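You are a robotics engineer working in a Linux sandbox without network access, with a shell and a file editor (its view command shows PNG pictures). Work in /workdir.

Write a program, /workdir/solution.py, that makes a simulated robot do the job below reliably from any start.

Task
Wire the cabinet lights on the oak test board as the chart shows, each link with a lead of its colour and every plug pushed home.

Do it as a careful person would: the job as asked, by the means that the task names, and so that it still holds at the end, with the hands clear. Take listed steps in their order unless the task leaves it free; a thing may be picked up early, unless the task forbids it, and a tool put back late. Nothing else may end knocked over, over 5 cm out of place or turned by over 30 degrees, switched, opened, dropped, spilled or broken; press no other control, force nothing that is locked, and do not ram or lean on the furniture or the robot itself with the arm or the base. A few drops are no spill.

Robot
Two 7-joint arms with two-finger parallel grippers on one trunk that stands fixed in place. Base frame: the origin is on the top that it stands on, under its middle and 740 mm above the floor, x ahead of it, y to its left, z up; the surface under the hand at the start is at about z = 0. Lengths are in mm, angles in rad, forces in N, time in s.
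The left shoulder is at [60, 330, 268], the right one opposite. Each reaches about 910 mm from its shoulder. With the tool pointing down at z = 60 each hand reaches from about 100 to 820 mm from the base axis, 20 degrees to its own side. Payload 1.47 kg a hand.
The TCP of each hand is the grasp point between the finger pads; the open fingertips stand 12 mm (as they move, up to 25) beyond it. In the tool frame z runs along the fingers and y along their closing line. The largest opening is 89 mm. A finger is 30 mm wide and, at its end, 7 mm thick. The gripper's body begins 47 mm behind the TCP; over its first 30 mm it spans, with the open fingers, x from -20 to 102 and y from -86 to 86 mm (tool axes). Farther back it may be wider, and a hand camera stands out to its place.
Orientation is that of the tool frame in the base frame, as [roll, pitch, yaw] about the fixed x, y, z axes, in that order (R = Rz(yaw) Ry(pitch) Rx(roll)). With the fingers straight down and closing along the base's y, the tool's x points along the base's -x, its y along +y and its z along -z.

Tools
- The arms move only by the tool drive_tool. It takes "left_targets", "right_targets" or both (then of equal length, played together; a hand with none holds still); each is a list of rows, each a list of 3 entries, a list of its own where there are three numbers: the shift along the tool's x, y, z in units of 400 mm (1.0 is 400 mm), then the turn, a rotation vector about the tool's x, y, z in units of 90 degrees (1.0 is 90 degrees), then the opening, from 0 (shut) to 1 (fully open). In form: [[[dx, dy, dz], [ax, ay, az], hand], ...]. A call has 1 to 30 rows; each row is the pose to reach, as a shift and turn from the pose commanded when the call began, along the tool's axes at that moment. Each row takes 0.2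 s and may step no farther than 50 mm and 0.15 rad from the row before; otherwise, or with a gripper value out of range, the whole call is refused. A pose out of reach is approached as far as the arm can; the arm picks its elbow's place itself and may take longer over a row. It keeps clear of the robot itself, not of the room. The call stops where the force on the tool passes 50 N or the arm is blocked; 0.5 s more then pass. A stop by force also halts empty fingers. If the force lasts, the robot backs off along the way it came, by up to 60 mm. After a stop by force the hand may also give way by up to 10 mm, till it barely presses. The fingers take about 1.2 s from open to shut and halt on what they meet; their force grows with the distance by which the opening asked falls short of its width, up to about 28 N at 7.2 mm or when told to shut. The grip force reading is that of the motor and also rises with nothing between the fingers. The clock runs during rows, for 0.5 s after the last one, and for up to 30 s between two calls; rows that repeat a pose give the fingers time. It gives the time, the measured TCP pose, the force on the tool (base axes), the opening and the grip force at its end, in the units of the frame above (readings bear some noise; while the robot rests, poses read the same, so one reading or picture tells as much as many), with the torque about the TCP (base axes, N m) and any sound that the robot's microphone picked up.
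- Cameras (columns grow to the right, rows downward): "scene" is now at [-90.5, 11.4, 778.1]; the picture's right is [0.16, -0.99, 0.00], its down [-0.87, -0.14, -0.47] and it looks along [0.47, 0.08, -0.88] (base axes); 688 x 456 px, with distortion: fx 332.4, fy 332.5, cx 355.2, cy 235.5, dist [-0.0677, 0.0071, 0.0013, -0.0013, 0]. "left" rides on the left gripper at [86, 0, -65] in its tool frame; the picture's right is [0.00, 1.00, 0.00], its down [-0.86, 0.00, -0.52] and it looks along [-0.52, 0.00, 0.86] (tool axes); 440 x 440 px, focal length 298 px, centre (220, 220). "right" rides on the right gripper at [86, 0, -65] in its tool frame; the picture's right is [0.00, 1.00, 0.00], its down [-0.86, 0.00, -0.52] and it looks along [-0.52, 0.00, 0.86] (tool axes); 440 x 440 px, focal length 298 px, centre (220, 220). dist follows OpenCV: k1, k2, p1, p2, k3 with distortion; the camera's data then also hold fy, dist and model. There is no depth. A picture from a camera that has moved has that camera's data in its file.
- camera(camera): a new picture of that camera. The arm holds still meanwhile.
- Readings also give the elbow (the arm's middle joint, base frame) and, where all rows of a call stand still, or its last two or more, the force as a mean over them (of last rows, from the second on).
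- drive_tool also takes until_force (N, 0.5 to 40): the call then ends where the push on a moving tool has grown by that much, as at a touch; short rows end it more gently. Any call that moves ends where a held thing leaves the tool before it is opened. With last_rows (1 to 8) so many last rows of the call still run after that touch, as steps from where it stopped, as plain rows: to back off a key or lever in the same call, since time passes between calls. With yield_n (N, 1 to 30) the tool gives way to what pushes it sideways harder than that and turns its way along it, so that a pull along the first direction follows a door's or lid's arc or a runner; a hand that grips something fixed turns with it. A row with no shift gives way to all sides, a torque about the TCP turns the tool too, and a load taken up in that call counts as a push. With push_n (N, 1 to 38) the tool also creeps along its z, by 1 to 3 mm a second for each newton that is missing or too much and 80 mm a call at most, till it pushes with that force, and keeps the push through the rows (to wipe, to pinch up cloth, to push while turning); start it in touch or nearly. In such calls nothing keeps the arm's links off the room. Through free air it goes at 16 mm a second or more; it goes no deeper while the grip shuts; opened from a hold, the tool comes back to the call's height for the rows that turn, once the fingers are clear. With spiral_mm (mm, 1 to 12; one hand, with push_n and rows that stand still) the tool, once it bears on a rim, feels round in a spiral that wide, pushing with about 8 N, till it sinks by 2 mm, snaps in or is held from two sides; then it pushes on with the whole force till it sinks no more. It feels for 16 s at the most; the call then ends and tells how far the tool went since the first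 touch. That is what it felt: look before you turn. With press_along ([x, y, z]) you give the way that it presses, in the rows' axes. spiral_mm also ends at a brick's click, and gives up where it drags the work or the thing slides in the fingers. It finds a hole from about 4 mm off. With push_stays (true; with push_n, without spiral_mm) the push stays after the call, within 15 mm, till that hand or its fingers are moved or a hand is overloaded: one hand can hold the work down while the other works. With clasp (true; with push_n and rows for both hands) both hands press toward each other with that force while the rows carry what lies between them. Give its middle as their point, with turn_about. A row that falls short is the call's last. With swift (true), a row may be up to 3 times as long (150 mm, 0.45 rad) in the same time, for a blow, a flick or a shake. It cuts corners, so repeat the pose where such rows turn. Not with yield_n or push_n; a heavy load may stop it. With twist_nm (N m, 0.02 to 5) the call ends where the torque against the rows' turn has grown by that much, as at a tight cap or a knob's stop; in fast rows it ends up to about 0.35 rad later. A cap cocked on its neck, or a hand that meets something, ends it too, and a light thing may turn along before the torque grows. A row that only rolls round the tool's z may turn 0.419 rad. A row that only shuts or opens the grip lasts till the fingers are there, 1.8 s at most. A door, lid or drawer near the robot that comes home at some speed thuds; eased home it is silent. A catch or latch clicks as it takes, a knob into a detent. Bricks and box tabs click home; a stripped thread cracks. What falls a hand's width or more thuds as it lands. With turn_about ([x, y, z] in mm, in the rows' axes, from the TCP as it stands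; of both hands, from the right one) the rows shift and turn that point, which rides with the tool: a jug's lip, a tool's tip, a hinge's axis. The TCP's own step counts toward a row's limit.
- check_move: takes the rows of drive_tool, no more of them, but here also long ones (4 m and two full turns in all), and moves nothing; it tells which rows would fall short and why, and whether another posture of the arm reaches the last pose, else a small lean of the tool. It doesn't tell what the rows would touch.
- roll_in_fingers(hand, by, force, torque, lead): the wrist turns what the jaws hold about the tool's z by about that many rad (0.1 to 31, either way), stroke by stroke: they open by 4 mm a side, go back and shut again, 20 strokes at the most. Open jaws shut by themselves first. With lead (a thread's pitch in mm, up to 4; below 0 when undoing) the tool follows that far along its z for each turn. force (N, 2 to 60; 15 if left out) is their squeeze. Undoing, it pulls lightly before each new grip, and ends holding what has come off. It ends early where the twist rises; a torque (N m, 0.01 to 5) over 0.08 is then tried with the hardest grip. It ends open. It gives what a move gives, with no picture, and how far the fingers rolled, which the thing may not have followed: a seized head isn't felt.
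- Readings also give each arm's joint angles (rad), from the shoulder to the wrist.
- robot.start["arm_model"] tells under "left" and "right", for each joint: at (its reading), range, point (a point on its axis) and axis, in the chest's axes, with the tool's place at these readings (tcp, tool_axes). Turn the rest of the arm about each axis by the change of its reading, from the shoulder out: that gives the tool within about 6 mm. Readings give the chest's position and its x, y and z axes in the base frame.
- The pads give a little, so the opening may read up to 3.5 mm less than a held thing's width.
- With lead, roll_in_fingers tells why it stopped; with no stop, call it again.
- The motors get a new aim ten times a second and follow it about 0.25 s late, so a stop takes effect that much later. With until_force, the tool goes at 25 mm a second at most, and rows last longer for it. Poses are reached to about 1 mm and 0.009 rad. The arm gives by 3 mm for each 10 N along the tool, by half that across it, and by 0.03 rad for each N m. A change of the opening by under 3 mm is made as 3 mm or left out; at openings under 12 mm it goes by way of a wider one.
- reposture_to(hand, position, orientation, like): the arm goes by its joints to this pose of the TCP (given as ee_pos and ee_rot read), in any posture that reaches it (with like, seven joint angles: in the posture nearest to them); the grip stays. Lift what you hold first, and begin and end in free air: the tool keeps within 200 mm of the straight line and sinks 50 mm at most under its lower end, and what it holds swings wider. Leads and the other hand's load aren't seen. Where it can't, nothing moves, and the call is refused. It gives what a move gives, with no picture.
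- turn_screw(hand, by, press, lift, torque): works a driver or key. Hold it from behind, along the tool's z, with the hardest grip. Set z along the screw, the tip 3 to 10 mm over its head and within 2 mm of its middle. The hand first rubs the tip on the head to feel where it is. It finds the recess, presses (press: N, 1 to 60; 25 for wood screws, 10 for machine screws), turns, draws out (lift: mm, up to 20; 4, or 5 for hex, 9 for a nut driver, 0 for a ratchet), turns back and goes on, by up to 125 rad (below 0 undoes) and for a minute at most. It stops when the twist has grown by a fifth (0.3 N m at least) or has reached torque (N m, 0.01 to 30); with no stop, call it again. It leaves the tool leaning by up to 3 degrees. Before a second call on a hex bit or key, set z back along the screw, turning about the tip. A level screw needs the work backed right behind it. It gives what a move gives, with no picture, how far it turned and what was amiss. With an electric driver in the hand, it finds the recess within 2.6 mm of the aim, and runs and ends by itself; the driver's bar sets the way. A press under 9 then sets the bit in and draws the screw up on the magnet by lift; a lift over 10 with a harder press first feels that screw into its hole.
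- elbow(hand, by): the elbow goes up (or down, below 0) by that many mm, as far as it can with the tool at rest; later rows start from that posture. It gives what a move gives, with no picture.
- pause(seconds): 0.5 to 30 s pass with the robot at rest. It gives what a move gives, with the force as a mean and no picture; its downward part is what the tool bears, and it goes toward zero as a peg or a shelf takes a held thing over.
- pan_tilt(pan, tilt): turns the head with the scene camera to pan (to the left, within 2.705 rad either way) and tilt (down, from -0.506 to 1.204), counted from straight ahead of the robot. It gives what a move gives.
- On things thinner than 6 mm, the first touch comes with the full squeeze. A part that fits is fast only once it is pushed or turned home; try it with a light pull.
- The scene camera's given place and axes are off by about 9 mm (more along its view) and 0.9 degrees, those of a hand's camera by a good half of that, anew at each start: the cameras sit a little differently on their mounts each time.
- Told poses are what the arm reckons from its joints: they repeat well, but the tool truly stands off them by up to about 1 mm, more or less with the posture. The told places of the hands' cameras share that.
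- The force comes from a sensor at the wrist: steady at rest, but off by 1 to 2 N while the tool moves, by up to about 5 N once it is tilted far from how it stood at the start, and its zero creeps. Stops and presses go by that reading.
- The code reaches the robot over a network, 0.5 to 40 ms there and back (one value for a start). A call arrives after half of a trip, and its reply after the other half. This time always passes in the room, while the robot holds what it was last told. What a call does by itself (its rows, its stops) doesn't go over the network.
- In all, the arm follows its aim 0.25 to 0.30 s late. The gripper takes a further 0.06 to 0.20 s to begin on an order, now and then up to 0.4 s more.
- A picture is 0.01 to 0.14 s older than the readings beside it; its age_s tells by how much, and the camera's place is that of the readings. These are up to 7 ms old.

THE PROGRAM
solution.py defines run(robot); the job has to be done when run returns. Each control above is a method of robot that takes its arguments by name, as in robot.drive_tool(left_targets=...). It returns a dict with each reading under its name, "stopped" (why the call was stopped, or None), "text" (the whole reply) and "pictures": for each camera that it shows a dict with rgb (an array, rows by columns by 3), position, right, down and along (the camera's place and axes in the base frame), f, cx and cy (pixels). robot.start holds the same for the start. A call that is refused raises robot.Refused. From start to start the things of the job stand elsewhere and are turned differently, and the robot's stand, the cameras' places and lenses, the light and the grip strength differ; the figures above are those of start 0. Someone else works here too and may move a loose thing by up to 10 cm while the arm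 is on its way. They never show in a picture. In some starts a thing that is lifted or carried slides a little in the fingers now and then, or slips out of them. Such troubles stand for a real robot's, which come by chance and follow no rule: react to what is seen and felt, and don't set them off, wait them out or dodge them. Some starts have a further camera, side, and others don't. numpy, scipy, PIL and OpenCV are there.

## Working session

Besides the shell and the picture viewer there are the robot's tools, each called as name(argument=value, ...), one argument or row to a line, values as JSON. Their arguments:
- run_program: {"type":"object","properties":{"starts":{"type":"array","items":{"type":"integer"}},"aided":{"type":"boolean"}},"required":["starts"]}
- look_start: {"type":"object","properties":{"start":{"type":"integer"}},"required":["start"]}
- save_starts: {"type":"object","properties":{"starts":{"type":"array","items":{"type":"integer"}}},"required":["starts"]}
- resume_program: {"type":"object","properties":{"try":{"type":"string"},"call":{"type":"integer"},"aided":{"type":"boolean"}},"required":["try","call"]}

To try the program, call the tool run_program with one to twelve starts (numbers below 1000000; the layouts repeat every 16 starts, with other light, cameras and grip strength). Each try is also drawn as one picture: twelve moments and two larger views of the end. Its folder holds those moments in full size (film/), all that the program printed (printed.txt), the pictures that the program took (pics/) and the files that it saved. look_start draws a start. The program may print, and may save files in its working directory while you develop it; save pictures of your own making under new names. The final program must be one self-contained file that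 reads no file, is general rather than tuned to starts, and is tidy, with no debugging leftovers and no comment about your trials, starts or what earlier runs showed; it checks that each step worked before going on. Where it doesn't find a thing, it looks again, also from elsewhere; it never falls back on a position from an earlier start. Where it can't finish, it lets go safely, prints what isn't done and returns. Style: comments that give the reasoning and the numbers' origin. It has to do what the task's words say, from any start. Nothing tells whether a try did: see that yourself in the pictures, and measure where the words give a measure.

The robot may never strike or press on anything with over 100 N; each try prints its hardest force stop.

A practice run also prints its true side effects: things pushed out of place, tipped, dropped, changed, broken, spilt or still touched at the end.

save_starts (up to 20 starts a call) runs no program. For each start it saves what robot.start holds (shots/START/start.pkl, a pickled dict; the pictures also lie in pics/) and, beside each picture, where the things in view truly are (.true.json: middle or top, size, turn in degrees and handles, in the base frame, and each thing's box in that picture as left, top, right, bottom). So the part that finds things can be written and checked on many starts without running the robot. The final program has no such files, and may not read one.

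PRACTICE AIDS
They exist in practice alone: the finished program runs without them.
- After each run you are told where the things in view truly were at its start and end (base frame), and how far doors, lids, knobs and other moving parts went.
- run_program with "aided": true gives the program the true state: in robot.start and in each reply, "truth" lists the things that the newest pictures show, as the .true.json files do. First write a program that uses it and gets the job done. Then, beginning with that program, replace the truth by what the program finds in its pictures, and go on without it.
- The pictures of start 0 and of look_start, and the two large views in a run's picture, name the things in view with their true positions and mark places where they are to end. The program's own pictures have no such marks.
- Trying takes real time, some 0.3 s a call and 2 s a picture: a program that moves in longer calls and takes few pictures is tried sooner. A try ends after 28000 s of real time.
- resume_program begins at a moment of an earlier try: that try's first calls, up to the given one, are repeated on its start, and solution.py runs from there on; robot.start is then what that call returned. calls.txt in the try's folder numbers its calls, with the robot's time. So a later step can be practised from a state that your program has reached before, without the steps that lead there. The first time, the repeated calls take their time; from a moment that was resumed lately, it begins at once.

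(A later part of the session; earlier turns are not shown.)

```bash
cd /workdir && cat build.sh && wc -l src/*.py && cat src/p1_base.py src/p2_board.py
```

```text
#!/bin/sh
# usage: build.sh final | dev [held]
cd /workdir
cat src/p[1-6]_*.py > solution.py
if [ "$1" = dev ]; then echo "DEV_HELD = ${2:-0}" >> solution.py; cat src/dev.py >> solution.py; fi
python3 -c "import ast;ast.parse(open('solution.py').read())" && wc -l solution.py
   100 src/dev.py
    21 src/e1.py
    25 src/e2.py
    24 src/e3.py
    29 src/e4.py
    17 src/e5.py
    22 src/e6.py
    34 src/e7.py
    59 src/explib.py
   216 src/p1_base.py
   120 src/p2_board.py
   353 src/p3_leads.py
   412 src/p4_plan.py
   204 src/p5_arms.py
   592 src/p6_job.py
  2228 total
import contextlib
import itertools

import cv2
import numpy as np
from scipy.ndimage import gaussian_filter1d, map_coordinates, maximum_filter, uniform_filter
from scipy.optimize import least_squares, minimize
from scipy.spatial.transform import Rotation

# ---------------------------------------------------------------------------
# The job and the things (lengths in mm, angles in rad, forces in N)
# ---------------------------------------------------------------------------

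# The chart's rows: socket, colour of the lead, socket.
CHART = (
    ("SENSOR OUT", "yellow", "DIMMER SENSOR"),
    ("DRIVER OUT", "red", "DIMMER IN"),
    ("DIMMER OUT", "red", "SPLITTER IN"),
    ("SPLITTER 1", "black", "HOB IN"),
    ("SPLITTER 2", "black", "SINK IN"),
    ("SPLITTER 3", "black", "WINDOW IN"),
)
COLOURS = ("yellow", "red", "black")

# The board's own frame: u leads from the modules' common front into them, v
# along the board to the left. These sizes were triangulated in close pictures.
SOCKET_V = {
    "SENSOR OUT": 404.0, "DRIVER OUT": 269.0, "DIMMER SENSOR": 175.0,
    "DIMMER IN": 129.0, "DIMMER OUT": 83.0, "HOB IN": 0.0, "SPLITTER IN": -85.0,
    "SPLITTER 1": -129.0, "SPLITTER 2": -173.0, "SPLITTER 3": -217.0,
    "WINDOW IN": -304.0, "SINK IN": -405.0,
}
SOCKET_COLOUR = {name: colour for a, colour, b in CHART for name in (a, b)}
SOCKET_Z = 36.0
DIMMER_V, SPLITTER_V, BOARD_V = (60.0, 198.0), (-242.0, -62.0), (-455.0, 448.0)
BOARD_TOP, MODULE_TOP, MODULE_DEPTH = 18.0, 58.0, 64.0
BOARD_LIP = 4.0                   # the oak stands out so far before the modules

# A plug: tapered sleeve, round body, pin. Its place is the middle of its body.
BODY_RADIUS = 6.5
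BODY_HALF = 14.0
SLEEVE_END = 24.0                 # the cord begins so far behind the middle
PIN_LENGTH = {"yellow": 14.0, "red": 10.0, "black": 14.0}
PIN_RADIUS = {"yellow": 1.75, "red": 2.75, "black": 1.75}
CORD_RADIUS = 2.0
CORD_LENGTH = 390.0               # from sleeve to sleeve


# ---------------------------------------------------------------------------
# Small geometry
# ---------------------------------------------------------------------------

def heading(yaw):
    """Level unit vectors along a yaw and to the left of it."""
    c, s = np.cos(yaw), np.sin(yaw)
    return np.array([c, s]), np.array([-s, c])


def wrap(angle):
    return (angle + np.pi) % (2 * np.pi) - np.pi


def at_height(xy, z):
    xy = np.asarray(xy, float)
    return np.concatenate([xy, np.broadcast_to(z, xy.shape[:-1])[..., None]], -1)


def tool_axes(yaw=0.0, tilt=0.0):
    """Fingers down and the camera towards the yaw; a tilt swings the fingertips that way too."""
    return Rotation.from_euler("ZYX", [yaw, -tilt, np.pi]).as_matrix()


def fingertip(opening):
    """How far the fingertips stand beyond the TCP: they swing on 55 mm links."""
    return np.sqrt(55.0 ** 2 - (opening / 2 - 9.0) ** 2) - 30.0


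def distance_to_course(points, course):
    """How far each point is from a line of straight pieces."""
    start, run = course[:-1], np.diff(course, axis=0)
    offset = np.asarray(points)[..., None, :] - start
    share = np.clip((offset * run).sum(-1) / np.maximum((run ** 2).sum(-1), 1e-6), 0, 1)
    return np.linalg.norm(offset - share[..., None] * run, axis=-1).min(-1)


def sample(image, uv):
    """Bilinear look-up at (column, row) positions; 0 outside the image."""
    return map_coordinates(image, [uv[..., 1], uv[..., 0]], order=1)


# ---------------------------------------------------------------------------
# The hand cameras
# ---------------------------------------------------------------------------

# The nominal mount in the tool frame, from the robot's description.
MOUNT_PLACE = np.array([86.0, 0.0, -65.0])
MOUNT_AXES = (Rotation.from_euler("y", -0.5435).as_matrix()
              @ np.array([[0.0, -1, 0], [1, 0, 0], [0, 0, 1]]))

# Straight stretches of a finger's outline: from, to, outward, number of points.
# In tool axes, y counted from the pad's face and z from the fingertip.
FINGER_EDGES = (
    ((16.1, 3.0, -1.7), (16.1, 6.0, -1.7), (0, 0, 1), 4),
    ((16.1, 7.0, -4.5), (16.1, 7.0, -16.5), (0, 1, 0), 8),
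    ((9.5, 0.2, -0.45), (-10.5, 0.2, -0.45), (0, -1, 0), 10),
    ((-14.5, 0.2, -7.5), (-14.5, 0.2, -35.5), (0, -1, 0), 12),
)
# Boxes that hold a finger and its links, in the same measure: x, y, z ranges.
FINGER_BOXES = (
    ((-17, 17), (-1, 8), (-45, 1)),
    ((-16, 16), (0, 14), (-50, -17)),
    ((-18, 18), (3, 26), (-75, -38)),
    ((-18, 18), (10, 60), (-75, -52)),
)


def on_finger(points, opening, side):
    return (points + [0, opening / 2, fingertip(opening)]) * [1, side, 1]


class View:
    """A picture with its camera's place and axes in some frame."""

    def __init__(self, rgb, place, axes, lens):
        self.rgb = np.asarray(rgb, np.float32)
        self.place, self.axes, self.lens = place, axes, lens
        self.free = np.ones(self.rgb.shape[:2], np.float32)   # 0 on the fingers

    def project(self, points):
        f, cx, cy = self.lens
        q = (np.asarray(points, float) - self.place) @ self.axes
        return q[..., :2] / np.maximum(q[..., 2:], 1.0) * f + [cx - 0.5, cy - 0.5]

    def look_up(self, points):
        """Colours at a grid of points, and whether each is in free view."""
        uv = self.project(points).astype(np.float32)
        rgb = cv2.remap(self.rgb, uv, None, cv2.INTER_LINEAR, borderMode=cv2.BORDER_REPLICATE)
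        return rgb, cv2.remap(self.free, uv, None, cv2.INTER_LINEAR) > 0.99

    def at_level(self, points, z):
        """Where the lines of sight through these points meet the height z."""
        way = np.asarray(points, float) - self.place
        return (self.place + way * (z - self.place[2]) / way[..., 2:])[..., :2]


def mount_pose(error):
    """The camera in the tool frame, given its shift and turn off the nominal."""
    return MOUNT_PLACE + error[:3], MOUNT_AXES @ Rotation.from_rotvec(error[3:6]).as_matrix()


def finger_outline(opening, error, lens):
    """Pixels along both fingers' outlines, with their outward normals."""
    points, ahead, outside = [], [], []
    for side, (a, b, out, count) in itertools.product((1, -1), FINGER_EDGES):
        line = np.linspace(a, b, count)
        points.append(on_finger(line, opening, side))
        ahead.append(on_finger(line + 0.01 * np.subtract(b, a), opening, side))
        outside.append(on_finger(line + 0.1 * np.array(out), opening, side))
    view = View(np.zeros((1, 1, 3)), *mount_pose(error), lens)
    p, q, o = (view.project(np.vstack(v)) for v in (points, ahead, outside))
    normal = (q - p)[:, ::-1] * [1, -1]
    normal *= np.sign(((o - p) * normal).sum(1))[:, None]
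    return p, normal / np.linalg.norm(normal, axis=1)[:, None]


def fit_mount(shots, lens):
    """Find how a hand camera really sits, from its black fingers' outlines.

    shots holds (rgb, opening) pairs. Gives the mount's error (shift, turn, and
    by how many pixels blur eats into the fingers) and the share of the outline
    that agrees with it.
    """
    shots = [(np.asarray(rgb, np.float32).max(2), opening) for rgb, opening in shots]

    # A shift of up to 20 mm first, by the brightness step across the outline.
    steps = np.arange(-20.0, 20.1)
    shifts = np.array(list(itertools.product(steps, steps, steps[::4]))) @ MOUNT_AXES.T
    contrast = np.zeros(len(shifts))
    for grey, opening in shots:
        soft = cv2.GaussianBlur(np.minimum(grey, 90), (0, 0), 1.5)
        points = np.vstack([on_finger(np.linspace(a, b, n // 2), opening, side)
                            for side in (1, -1) for a, b, _, n in FINGER_EDGES])
        normal = finger_outline(opening, np.zeros(6), lens)[1][::2]
        uv = View(grey, MOUNT_PLACE, MOUNT_AXES, lens).project(points - shifts[:, None])
        contrast += (sample(soft, uv + 3 * normal) - sample(soft, uv - 3 * normal)).sum(1)
    error = np.r_[shifts[contrast.argmax()], np.zeros(4)]

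    def misfit(e, seen):
        off = []
        for (_, opening), (edge, sharp) in zip(shots, seen):
            p, normal = finger_outline(opening, e, lens)
            off.append((((edge - p) * normal).sum(1) + e[6])[sharp])
        return np.concatenate(off + [e[:3] / 10, e[3:6] / 0.01, e[6:]])

    for reach in (6, 3, 2):
        across = np.arange(-reach - 4, reach + 4.1, 0.25)
        seen = []
        for grey, opening in shots:
            p, normal = finger_outline(opening, error, lens)
            profile = sample(grey, p[:, None] + normal[:, None] * across[:, None])
            rise = gaussian_filter1d(profile, 4, axis=1, order=1)
            rise = (rise * (np.roll(profile, 12, 1) < 70))[:, 16:-16]
            seen.append((p + normal * across[16:-16][rise.argmax(1), None], rise.max(1) > 1.5))
        error = least_squares(misfit, error, args=(seen,), loss="soft_l1", f_scale=0.4).x
    agreeing = (np.abs(misfit(error, seen)[:-7]) < 1.0).sum()
    return error, agreeing / sum(len(edge) for edge, _ in seen)


def finger_mask(opening, error, lens, shape):
    """1 where the picture is free of the hand's own fingers."""
    free = np.ones(shape, np.float32)
    view = View(np.zeros((1, 1, 3)), *mount_pose(error), lens)
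    for side, box in itertools.product((1, -1), FINGER_BOXES):
        corners = on_finger(np.array(list(itertools.product(*box)), float), opening, side)
        cv2.fillConvexPoly(free, cv2.convexHull(view.project(corners).round().astype(np.int32)), 0)
    return cv2.erode(free, np.ones((3, 3)))


# ---------------------------------------------------------------------------
# Finding the board and its sockets
# ---------------------------------------------------------------------------

class Board:
    """The board's place: the origin of its frame in the base frame, and its yaw."""

    def __init__(self, origin, yaw):
        self.origin, self.yaw = np.asarray(origin, float), float(yaw)
        self.into, self.along = heading(self.yaw)

    def point(self, u, v):
        return self.origin + np.multiply.outer(u, self.into) + np.multiply.outer(v, self.along)

    def uv(self, xy):
        offset = np.asarray(xy)[..., :2] - self.origin
        return offset @ self.into, offset @ self.along

    def socket(self, name):
        return self.point(0.0, SOCKET_V[name])

    def covers(self, xy, margin=0.0):
        """Whether points lie on the board or behind it."""
        u, v = self.uv(xy)
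        return (u > -BOARD_LIP - margin) & (v > BOARD_V[0] - margin) & (v < BOARD_V[1] + margin)


def find_board(views):
    """Place the board by its blue dimmer and green splitter; None if not seen.

    The chart shows the same colours, but never as two such blocks in a row
    with bare oak before them.
    """
    probes = []
    for view in views:
        r, g, b = np.moveaxis(cv2.GaussianBlur(view.rgb, (0, 0), 1.5), 2, 0)
        light = r + g + b + 30
        blue = np.clip((b - r) / light / 0.12, 0, 1) * (b > g)
        green = np.clip((g - np.maximum(r, b)) / light / 0.08, 0, 1)
        for tint, (v0, v1) in ((blue, DIMMER_V), (green, SPLITTER_V)):
            run = np.linspace(v0 + 5, v1 - 5, 10)
            inside = ([(u, v, MODULE_TOP) for u in (6, 25, MODULE_DEPTH - 5) for v in run]
                      + [(0, v, BOARD_TOP + 8) for v in run])
            outside = ([(u, v, z) for u, z in ((-BOARD_LIP, 8), (-25, 0)) for v in run]
                       + [(u, v, MODULE_TOP) for u in (5, 20, 35, 50) for v in (v0 - 9, v1 + 9)]
                       + [(0, v, z) for z in (28, 38, 48) for v in (v0 - 6, v1 + 6)])
            probes.append((view, tint * view.free, np.array(inside), np.array(outside)))

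    def fit(origins, yaw):
        """The share of the two blocks that is seen in its colour, 0 to 1."""
        into, along = heading(yaw)
        shares = []
        for view, tint, *groups in probes:
            within, around = (
                sample(tint, view.project(at_height(
                    origins[:, None] + g[:, :1] * into + g[:, 1:2] * along, g[:, 2]))).mean(1)
                for g in groups)
            shares.append(within - around)
        return np.reshape(shares, (len(views), 2, -1)).max(0).mean(0)

    origins = np.array(list(itertools.product(np.arange(380.0, 660, 9), np.arange(-260.0, 260, 9))))
    tries = [(fit(origins, yaw), yaw) for yaw in np.arange(-0.3, 0.31, 0.05)]
    shares, yaw = max(tries, key=lambda t: t[0].max())
    first = np.r_[origins[shares.argmax()], yaw * 200]
    best = minimize(lambda p: -fit(p[None, :2], p[2] / 200)[0], first, method="Nelder-Mead",
                    options={"initial_simplex": first + np.vstack([np.zeros(3), 5 * np.eye(3)])})
    return Board(best.x[:2], best.x[2] / 200) if -best.fun > 0.5 else None


def find_socket(view, board, name, reach):
    """Places on the table's plan where a socket may be, within reach of the board's; best first.

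    It shows as a black hole with something lighter all round it: its metal rim.
    """
    step, hole = 0.25, PIN_RADIUS[SOCKET_COLOUR[name]]
    half = int((reach + 5) / step)
    dz, dv = np.mgrid[-half:half + 1, -half:half + 1] * step
    face = at_height(board.point(0 * dv, SOCKET_V[name] + dv), SOCKET_Z + dz)
    rgb, free = view.look_up(face)
    grey = np.sqrt(rgb.mean(2) + 4)
    ky, kx = np.mgrid[-18:19, -18:19] * step
    radius, sector = np.hypot(kx, ky), np.floor(np.arctan2(ky, kx) / (np.pi / 3)) % 6

    def mean_over(mask):
        return cv2.filter2D(grey, -1, (mask / mask.sum()).astype(np.float32))

    rim = np.array([mean_over((np.abs(radius - hole - 0.8) < 0.4) & (sector == k)) for k in range(6)])
    score = (rim.min(0) + rim.mean(0)) / 2 - mean_over(radius < hole - 0.3)
    usable = (np.hypot(dv, dz) <= reach) & (cv2.erode(free.astype(np.uint8), np.ones((37, 37))) > 0)
    peaks = np.argwhere(usable & (score > 0.35) & (score == maximum_filter(score, 21)))
    places = []
    for peak in sorted(map(tuple, peaks), key=lambda peak: -score[peak])[:3]:
        weight = np.maximum(score - 0.7 * score[peak], 0) * (np.hypot(dv - dv[peak], dz - dz[peak]) < 2.5)
        places.append(view.at_level(np.average(face.reshape(-1, 3), 0, weight.ravel()), SOCKET_Z))
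    return places


def fit_board(views, board, reach, tolerance):
    """Place the board by the sockets in some near views; None if too few agree.

    A letter can pass for a socket, so the place is taken from the two
    sightings that most others agree with, and then fitted to all of those.
    """
    sightings = [(v, *place) for view in views for name, v in SOCKET_V.items()
                 if abs(v - board.uv(view.place)[1]) < 95
                 for place in find_socket(view, board, name, reach)]
    v, seen = np.reshape(sightings, (-1, 3))[:, 0], np.reshape(sightings, (-1, 3))[:, 1:]

    def fit(chosen):
        (along, origin) = np.polyfit(v[chosen], seen[chosen], 1)
        fitted = Board(origin, np.arctan2(-along[0], along[1]))
        fitted.origin += (seen - fitted.point(0 * v, v))[chosen].mean(0)
        return fitted

    agreeing = max((np.hypot(*(fit([a, b]).point(0 * v, v) - seen).T) < tolerance
                    for a, b in itertools.permutations(range(len(v)), 2) if v[a] - v[b] > 150),
                   key=np.sum, default=np.zeros(0))
    return fit(agreeing) if agreeing.sum() >= 1.5 * len(views) and np.ptp(v[agreeing]) > 250 else None
```

```bash
cd /workdir && cat src/p3_leads.py
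```

```text
# ---------------------------------------------------------------------------
# Finding plugs and cords
# ---------------------------------------------------------------------------

def paint(view, board):
    """Give a view its tints: how much of each lead's colour every pixel holds.

    Each pixel is set against the bare wood around it, which takes out the
    light and the camera's cast. Against wood, red plastic keeps its red but
    loses 0.65 of its green, and yellow has 0.6 less blue than green. Black
    keeps a fifth of the light, or in its gleams at least loses the wood's
    warmth; shadows keep more than half of both.
    """
    height, width = view.free.shape
    f, cx, cy = view.lens
    rows, columns = np.mgrid[:height, :width] + 0.5
    rays = np.stack([(columns - cx) / f, (rows - cy) / f, np.ones_like(rows)], -1) @ view.axes.T
    rays[..., 2] = np.minimum(rays[..., 2], -0.05)
    on_table = (view.free > 0) & ~board.covers(view.at_level(view.place + rays, 0.0), 3.0)
    if on_table.sum() < 500:
        on_table = view.free > 0
    wood = np.where(on_table[..., None], view.rgb, np.median(view.rgb[on_table], 0))
    wood = cv2.resize(wood, None, fx=0.25, fy=0.25, interpolation=cv2.INTER_AREA).astype(np.uint8)
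    window = int(80.0 * f / view.place[2] / 4) | 1       # 80 mm: six plugs wide
    wood = cv2.resize(cv2.medianBlur(wood, window), (width, height)).astype(np.float32)
    rgb = cv2.GaussianBlur(view.rgb, (0, 0), 0.6)
    r, g, b = np.moveaxis(rgb / (wood + 1), 2, 0)
    warmth = (rgb[..., 0] - rgb[..., 2]) / np.maximum(wood[..., 0] - wood[..., 2], 25)
    red, yellow = (r - g - 0.05) / 0.55, (g - b - 0.05) / 0.45
    light, coloured = np.maximum(r, g), 2 * np.maximum(red, 0) + 2 * np.maximum(yellow, 0)
    black = np.maximum((0.6 - light) / 0.34, np.minimum((0.47 - warmth) / 0.26, (0.9 - r) / 0.2))
    # Blur pales a thin black cord, but it still takes half the light off its sides; stains take a quarter.
    thin = (0.75 - light / cv2.morphologyEx(np.clip(light, 0.01, 1), cv2.MORPH_CLOSE, np.ones((9, 9)))) / 0.35

    def tints(gain, dark):
        return {name: np.clip(tint, 0, 1) * view.free
                for name, tint in zip(COLOURS, (gain * yellow, gain * red, np.minimum(dark, 1) - coloured))}

    view.plug_tints, view.tints = tints(1.0, black), tints(1.4, np.maximum(black, thin))
    view.board = board
    return view


def patch(along, across):
    """Points in a plug's own frame, mirrored about its axis."""
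    return np.array([(s, side * t) for s in along for t in across for side in (1, -1)], float)


# Where a plug seen from above shows its colour and where it doesn't, with weights.
PLUG_PATTERN = (
    (patch(np.arange(-12, 13, 3), (1.5, 4.0, 5.5)), 1.0),     # body
    (patch(np.arange(-31, -15, 3), (0.7,)), 0.35),            # sleeve and cord
    (patch(np.arange(-12, 13, 3), (8.5, 10.5)), -0.5),        # beside the body
    (patch(np.arange(-28, -17, 3), (5.5, 7.0)), -0.2),        # beside the sleeve
    (patch((16.5, 18.5, 21), (4.0, 6.0)), -0.3),              # beside the pin
    (patch(np.arange(23, 39, 3), (0.7,)), -0.35),             # the pin's tip and beyond
)
PATTERN_POINTS = np.vstack([points for points, _ in PLUG_PATTERN])
PATTERN_WEIGHTS = np.concatenate([np.full(len(p), w / len(p)) for p, w in PLUG_PATTERN])
PATTERN_BODY = len(PLUG_PATTERN[0][0])


class Plug:
    """A plug lying on the table: its colour, middle and the yaw of its pin."""

    def __init__(self, colour, xy, yaw, score=0.0):
        self.colour, self.xy, self.yaw, self.score = colour, np.asarray(xy, float), wrap(yaw), score

    def point(self, along, across=0.0):
        ahead, left = heading(self.yaw)
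        return self.xy + np.multiply.outer(along, ahead) + np.multiply.outer(across, left)


def plug_scores(view, colour, poses):
    """How well a plug at each (x, y, yaw) suits the picture: 1.35 at best."""
    c, s = np.cos(poses[:, 2:]), np.sin(poses[:, 2:])
    along, across = PATTERN_POINTS.T
    xy = np.stack([poses[:, :1] + c * along - s * across, poses[:, 1:2] + s * along + c * across], -1)
    tint = sample(view.plug_tints[colour], view.project(at_height(xy, BODY_RADIUS))) * ~view.board.covers(xy, 5.0)
    # A gap in the body tells more against a plug than a cord beside it does.
    gap = 1 - tint[:, :PATTERN_BODY].mean(1)
    return tint @ PATTERN_WEIGHTS - gap


def fit_plug(view, colour, xy, yaws):
    """The plug that suits the picture best within some 8 mm of a place."""
    steps = np.arange(-6.0, 6.1, 3)
    poses = np.array(list(itertools.product(xy[0] + steps, xy[1] + steps, yaws)))
    for shift, turn in ((1.5, 0.08), (0.7, 0.04), (0.3, 0.015), (0, 0)):
        scores = plug_scores(view, colour, poses)
        best = poses[scores.argmax()]
        poses = best + np.array(list(itertools.product((-2, -1, 0, 1, 2), repeat=3))) * [shift, shift, turn]
    return Plug(colour, best[:2], best[2], scores.max())


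def right_way_round(view, plug):
    """A crowded plug looks much the same from both ends, but only one has a cord behind it."""
    turned = fit_plug(view, plug.colour, plug.xy, plug.yaw + np.pi + np.linspace(-0.3, 0.3, 3))
    return max((plug, turned), key=lambda p: p.score - Trace([view], p, BODY_RADIUS, 60.0).steps[-1][:, 3].min() / 12)


def find_plugs(view, board, colour, plugged):
    """All loose plugs of a colour that a picture shows whole, given the sockets that are filled."""
    x, y = np.meshgrid(np.arange(60.0, 640, 1.5), np.arange(-640.0, 640, 1.5), indexing="ij")
    grid = np.stack([x, y], -1)
    tint = sample(view.plug_tints[colour], view.project(at_height(grid, BODY_RADIUS)))
    # Only a plug's body fills a disc 10 mm wide; a cord fills half of it.
    disc = cv2.getStructuringElement(cv2.MORPH_ELLIPSE, (7, 7)).astype(np.float32)
    filled = cv2.GaussianBlur(cv2.filter2D(tint, -1, disc / disc.sum()), (0, 0), 2.5)
    peaks = (filled > 0.55) & (filled == maximum_filter(filled, 7)) & ~board.covers(grid, 4.0)
    yaws = np.arange(-np.pi, np.pi, np.pi / 12)
    plugs = [fit_plug(view, colour, xy, yaws) for xy in grid[peaks]]
    # Two plugs that touch make a single peak.
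    beside = [plug.point(0.0, side * 2.3 * BODY_RADIUS) for plug in plugs for side in (1, -1)]
    plugs += [fit_plug(view, colour, xy, yaws) for xy in beside
              if filled.flat[np.abs(grid - xy).sum(-1).argmin()] > 0.55 and not board.covers(xy, 4.0)]
    plugs = [right_way_round(view, plug) if 0.3 < plug.score < 1.0 else plug for plug in plugs]
    outline = np.array([-30.0, -14, -14, 14, 14, 26]), np.array([0.0, 9, -9, 9, -9, 0])

    def in_socket(plug):
        """Seen from over the board, a plug that is in seems to lie on the table before it."""
        u, v = board.uv(view.at_level(at_height(plug.xy, BODY_RADIUS), SOCKET_Z))
        return u > -2 * BODY_HALF and any(SOCKET_COLOUR[name] == colour and abs(v - SOCKET_V[name]) < 9
                                          for name in plugged)

    return [plug for plug in plugs if plug.score > 0.3 and not in_socket(plug)
            and sample(view.free, view.project(at_height(plug.point(*outline), BODY_RADIUS))).min() > 0.9]


def outline_shift(view, plug, cord, near, shifts):
    """Of some shifts, the one that lays a lead's outline on its edges in a close picture.

    Only the stretch by a place counts, 20 mm each way. Edges in hue are used,
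    because a lead's shadow is as dark as black plastic but as warm as wood.
    Gives no shift where no edges are seen, as behind a module.
    """
    r, g, b = np.moveaxis(cv2.GaussianBlur(view.rgb, (0, 0), 0.7), 2, 0) + 8
    shade = np.log({"yellow": b / g, "red": g / r, "black": np.maximum(r - b, 0) + 0.15 * r + 5}[plug.colour])
    along = np.arange(BODY_HALF - 2, -SLEEVE_END, -2)
    spine = np.vstack([plug.point(along), gaussian_filter1d(cord, 1.0, axis=0, mode="nearest")[2:]])
    radius, height = np.full((2, len(spine)), CORD_RADIUS)
    radius[:len(along)] = np.where(along > -BODY_HALF, BODY_RADIUS, 3.0)
    height[:len(along)] = BODY_RADIUS
    left = np.gradient(spine, axis=0)[:, ::-1] * [1, -1]
    left /= np.maximum(np.linalg.norm(left, axis=1, keepdims=True), 0.1)
    # Both sides, then the body's front and its back, where slanting views add a millimetre.
    ends = np.repeat([BODY_HALF + 1, -BODY_HALF - 1], 6)
    edge = np.vstack([at_height(spine + side * radius[:, None] * left, height) for side in (1, -1)]
                     + [at_height(plug.point(ends, np.tile([-5.5, -4.7, -4, 4, 4.7, 5.5], 2)), BODY_RADIUS)])
    outward = at_height(np.vstack([left, -left, np.outer(np.sign(ends), heading(plug.yaw)[0])]), 0.0)
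    distance = np.linalg.norm(edge[:, :2] - near, axis=1)
    chosen = distance < distance.min() + 18.0
    inside, outside = (view.project(edge[chosen] + way * outward[chosen] + at_height(shifts, 0.0)[:, None])
                       for way in (-0.9, 0.9))
    contrast = (np.clip(sample(shade, outside) - sample(shade, inside), -1, 1)
                * (sample(view.free, inside) > 0.99) * (sample(view.free, outside) > 0.99)).mean(1)
    best = np.argmax(contrast - 0.001 * (shifts ** 2).sum(1))
    return shifts[best] * (contrast[best] > 0.3)      # a lead in plain view has 0.5 to 1


def distinct(plugs):
    """The best of each group of sightings that overlap, best first."""
    kept = []
    for plug in sorted(plugs, key=lambda p: -p.score):
        spine = plug.point(np.array([-10.0, 0, 10]))
        if all(np.linalg.norm(spine[:, None] - other.point(np.array([-10.0, 0, 10])), axis=2).min() > 8
               for other in kept):
            kept.append(plug)
    return kept


def tints_at(views, points):
    """Every colour's tint at some points, each from the nearest view that shows it.

    The last entry is 1 where no view does.
    """
    found = np.zeros((len(COLOURS),) + points.shape[:-1])
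    nearest = np.full(points.shape[:-1], np.inf)
    for view in views:
        uv = view.project(points)
        distance = np.linalg.norm(points - view.place, axis=-1)
        better = (sample(view.free, uv) > 0.99) & (distance < nearest)
        nearest[better] = distance[better]
        found[:, better] = [sample(view.tints[colour], uv[better]) for colour in COLOURS]
    return dict(zip(COLOURS + ("unseen",), [*found, np.isinf(nearest) * 1.0]))


def socket_filled(views, board, name):
    """Whether a plug's body stands out of a socket; None if that isn't in view.

    Any view may show a solid patch of 18 by 10 mm there. From high up, a
    camera's last 0.02 rad of error are 8 mm.
    """
    u, v = np.meshgrid(np.arange(-32.0, 4, 2), np.arange(-12.0, 12.1, 2))
    tints = [tints_at([view], at_height(board.point(u, SOCKET_V[name] + v), SOCKET_Z)) for view in views]
    solid = [uniform_filter(tint[SOCKET_COLOUR[name]], (5, 9), mode="constant").max()
             for tint in tints if tint["unseen"].mean() < 0.1]
    return bool(max(solid) > 0.8) if solid else None


class Trace:
    """The likeliest ways that a cord takes from a plug, to beyond its middle.

    A beam search: every step costs for the colour it lacks and for its bend,
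    so that a way keeps straight on where cords cross.
    """
    STEP, BEAM = 4.0, 250
    TURNS = np.array([-0.45, -0.3, -0.18, -0.08, 0, 0.08, 0.18, 0.3, 0.45])

    def __init__(self, views, plug, z, length=CORD_LENGTH / 2 + 40):
        ways = np.array([[*plug.point(-SLEEVE_END, t), plug.yaw + np.pi + a, 0.0, 0]
                         for t in (-3, -1.5, 0, 1.5, 3) for a in (-0.1, 0, 0.1)])
        self.steps = [ways]                  # rows of x, y, heading, cost, parent
        for step in range(1, int(length / self.STEP)):
            parent = np.repeat(np.arange(len(ways)), len(self.TURNS))
            turn = np.tile(self.TURNS, len(ways))
            way = ways[parent, 2] + turn
            xy = ways[parent, :2] + self.STEP * heading(way)[0].T
            tints = tints_at(views, at_height(xy, sag(z, step * self.STEP)))
            hidden = np.max([t for name, t in tints.items() if name != plug.colour], 0)
            seen = np.maximum(np.minimum(tints[plug.colour] * 1.9, 1), 0.7 * hidden)
            seen *= ~views[0].board.covers(xy, 3.0)
            cost = ways[parent, 3] + 1 - seen + 6 * turn ** 2
            order = np.argsort(cost + 6 * (1 - seen))     # ways that are on a cord now stay in the running
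            cells = np.round(np.c_[xy / 2.0, wrap(way) / 0.2]) @ [1e6, 1e3, 1]
            keep = order[np.sort(np.unique(cells[order], return_index=True)[1])[:self.BEAM]]
            ways = np.c_[xy, way, cost, parent][keep]
            self.steps.append(ways)

    def path(self, step, index):
        points = []
        for ways in self.steps[step::-1]:
            points.append(ways[index, :2])
            index = int(ways[index, 4])
        return np.array(points[::-1])

    def join(self, other):
        """The cost and the course of the best cord from this plug to another."""
        half = int(CORD_LENGTH / 2 / self.STEP)
        mine, best = self.steps[half], (np.inf,)
        for step in range(half - 8, len(other.steps)):
            theirs = other.steps[step]
            gap = np.linalg.norm(mine[:, None, :2] - theirs[:, :2], axis=2)
            kink = wrap(mine[:, None, 2] - theirs[:, 2] - np.pi)
            cost = (mine[:, None, 3] + theirs[:, 3] + gap / 2 + 6 * kink ** 2
                    + ((step - half) * self.STEP / 15) ** 2)
            best = min(best, (cost.min(), step, *np.unravel_index(cost.argmin(), cost.shape)))
        cost, step, i, j = best
        return cost, np.vstack([self.path(half, i), other.path(step, j)[::-1]])


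def sag(z, run):
    """A cord's height so far behind a plug at height z: it is down within 90 mm."""
    return CORD_RADIUS + (z - CORD_RADIUS) * (1 + np.cos(np.pi * np.minimum(run / 90.0, 1))) / 2


def across_course(course):
    """Unit vectors square to a course, at each of its points."""
    run = np.gradient(gaussian_filter1d(course, 1.5, axis=0, mode="nearest"), axis=0)
    return run[:, ::-1] * [1, -1] / np.maximum(np.linalg.norm(run, axis=1, keepdims=True), 0.1)


def strain(views, colour, course, heights):
    """How hard it is to lay a springy rod on the cord seen along a course, from plugs at two heights.

    A cord's bend changes gently; that gives 4 to 7. A course that turns off onto
    another cord where two cross has a kink there, which adds 2 or more.
    """
    offsets, stiffness = np.arange(-5.0, 5.1, 0.5), 300.0
    for _ in range(4):
        run = np.r_[0, np.cumsum(np.linalg.norm(np.diff(course, axis=0), axis=1))]
        even = np.linspace(0, run[-1], round(run[-1] / Trace.STEP) + 1)
        course = np.stack([np.interp(even, run, axis) for axis in course.T], 1)
        z, normal = np.maximum(sag(heights[0], even), sag(heights[1], even[::-1])), across_course(course)
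        tint = tints_at(views, at_height(course[:, None] + offsets[:, None] * normal[:, None], z[:, None]))[colour]
        tint *= np.exp(-offsets ** 2 / 18)
        middle = course + normal * (tint @ offsets / (tint.sum(1) + 1e-3))[:, None]
        weight = np.clip(tint.sum(1, keepdims=True) / 4, 1e-3, 1)
        change_of_bend = np.diff(np.eye(len(course)), 3, axis=0)
        course = np.linalg.solve(np.diagflat(weight) + stiffness * change_of_bend.T @ change_of_bend, weight * middle)
    return ((weight * (course - middle) ** 2).sum() + stiffness * ((change_of_bend @ course) ** 2).sum()) / 10


def cord_profile(views, end):
    """A lead from one plug's front to the other's, as (x, y, z) every 4 mm.

    The cord's height is where near views from several sides agree on it, kept
    smooth along the cord by dynamic programming. It is good to about 1 mm.
    """
    course = gaussian_filter1d(end.cord, 1.5, axis=0, mode="nearest")
    offsets, heights = np.arange(-6.0, 6.1, 0.5), np.arange(-3.0, 16.1, 0.5)
    places = course[:, None] + offsets[:, None] * across_course(end.cord)[:, None]
    points = at_height(np.repeat(places[:, :, None], len(heights), 2), heights)
    votes = np.zeros(points.shape[:-1])
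    for view in views:
        uv = view.project(points)
        ridge = cv2.GaussianBlur(view.plug_tints[end.colour], (0, 0), 0.6 * CORD_RADIUS * view.lens[0] / view.place[2])
        votes += sample(ridge, uv) * (sample(view.free, uv).min((1, 2), keepdims=True) > 0.99) / len(views)
    best, trail = votes[0], []
    for vote in votes[1:]:
        aside = best - 0.06 * np.subtract.outer(offsets, offsets)[:, :, None] ** 2
        upward = aside.max(1)[:, None] - 0.09 * np.subtract.outer(heights, heights) ** 2
        trail.append((aside.argmax(1), upward.argmax(2)))
        best = upward.max(2) + vote
    i, j = np.unravel_index(best.argmax(), best.shape)
    cord = [points[-1, i, j]]
    for k in range(len(trail) - 1, -1, -1):
        j = trail[k][1][i, j]
        i = trail[k][0][i, j]
        cord.append(points[k, i, j])
    first, last = (at_height(e.plug.point(np.arange(BODY_HALF, -SLEEVE_END, -Trace.STEP)), BODY_RADIUS)
                   for e in (end, end.other))
    return np.vstack([first, cord[::-1], last[::-1]])


def side_of(points, course):
    """Each point's distance from a course, positive on its left, and the nearest place on it."""
    offset = np.asarray(points)[..., None, :] - course
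    nearest = np.linalg.norm(offset, axis=-1).argmin(-1)
    run, offset = np.gradient(course, axis=0)[nearest], points - course[nearest]
    left = run[..., 0] * offset[..., 1] - run[..., 1] * offset[..., 0]
    return np.sign(left) * distance_to_course(points, course), nearest


def crossings(a, b):
    """Where two leads' profiles cross: the index on each, and whether a is on top.

    Where they touch, pictures show one cord, so the heights are compared just
    before and after. If a leaves on the side that it came from, but the two
    have changed places in height, they are twisted round each other.
    """
    side = side_of(a[:, :2], b[:, :2])[0]
    touching = np.flatnonzero(np.abs(side) < 2 * CORD_RADIUS + 1.5)
    found = []
    for zone in np.split(touching, np.flatnonzero(np.diff(touching) > 2) + 1):
        if len(zone) == 0 or zone[0] == 0 or zone[-1] == len(a) - 1:
            continue
        i = zone[0] - 1, zone[-1] + 1
        distance = distance_to_course(b[:, :2], a[i[0]:i[1] + 1, :2])
        j = np.flatnonzero(distance <= max(distance.min(), 2 * CORD_RADIUS + 1.5))
        j = max(j[0] - 1, 0), min(j[-1] + 1, len(b) - 1)
        a_z, b_z = ([lead[max(k[0] - 3, 0):k[0] + 2, 2].mean(), lead[k[1] - 1:k[1] + 4, 2].mean()]
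                    for lead, k in ((a, i), (b, j)))
        if (a[i[1]] - a[i[0]]) @ (b[j[1]] - b[j[0]]) < 0:
            j, b_z = j[::-1], b_z[::-1]
        higher = np.subtract(a_z, b_z)
        if side[i[0]] * side[i[1]] < 0:
            found.append((np.mean(i), np.mean(j), higher.sum() > 0))
        elif higher.min() < -1.0 and higher.max() > 1.0:
            found += zip(i, j, higher > 0)
    return found
```

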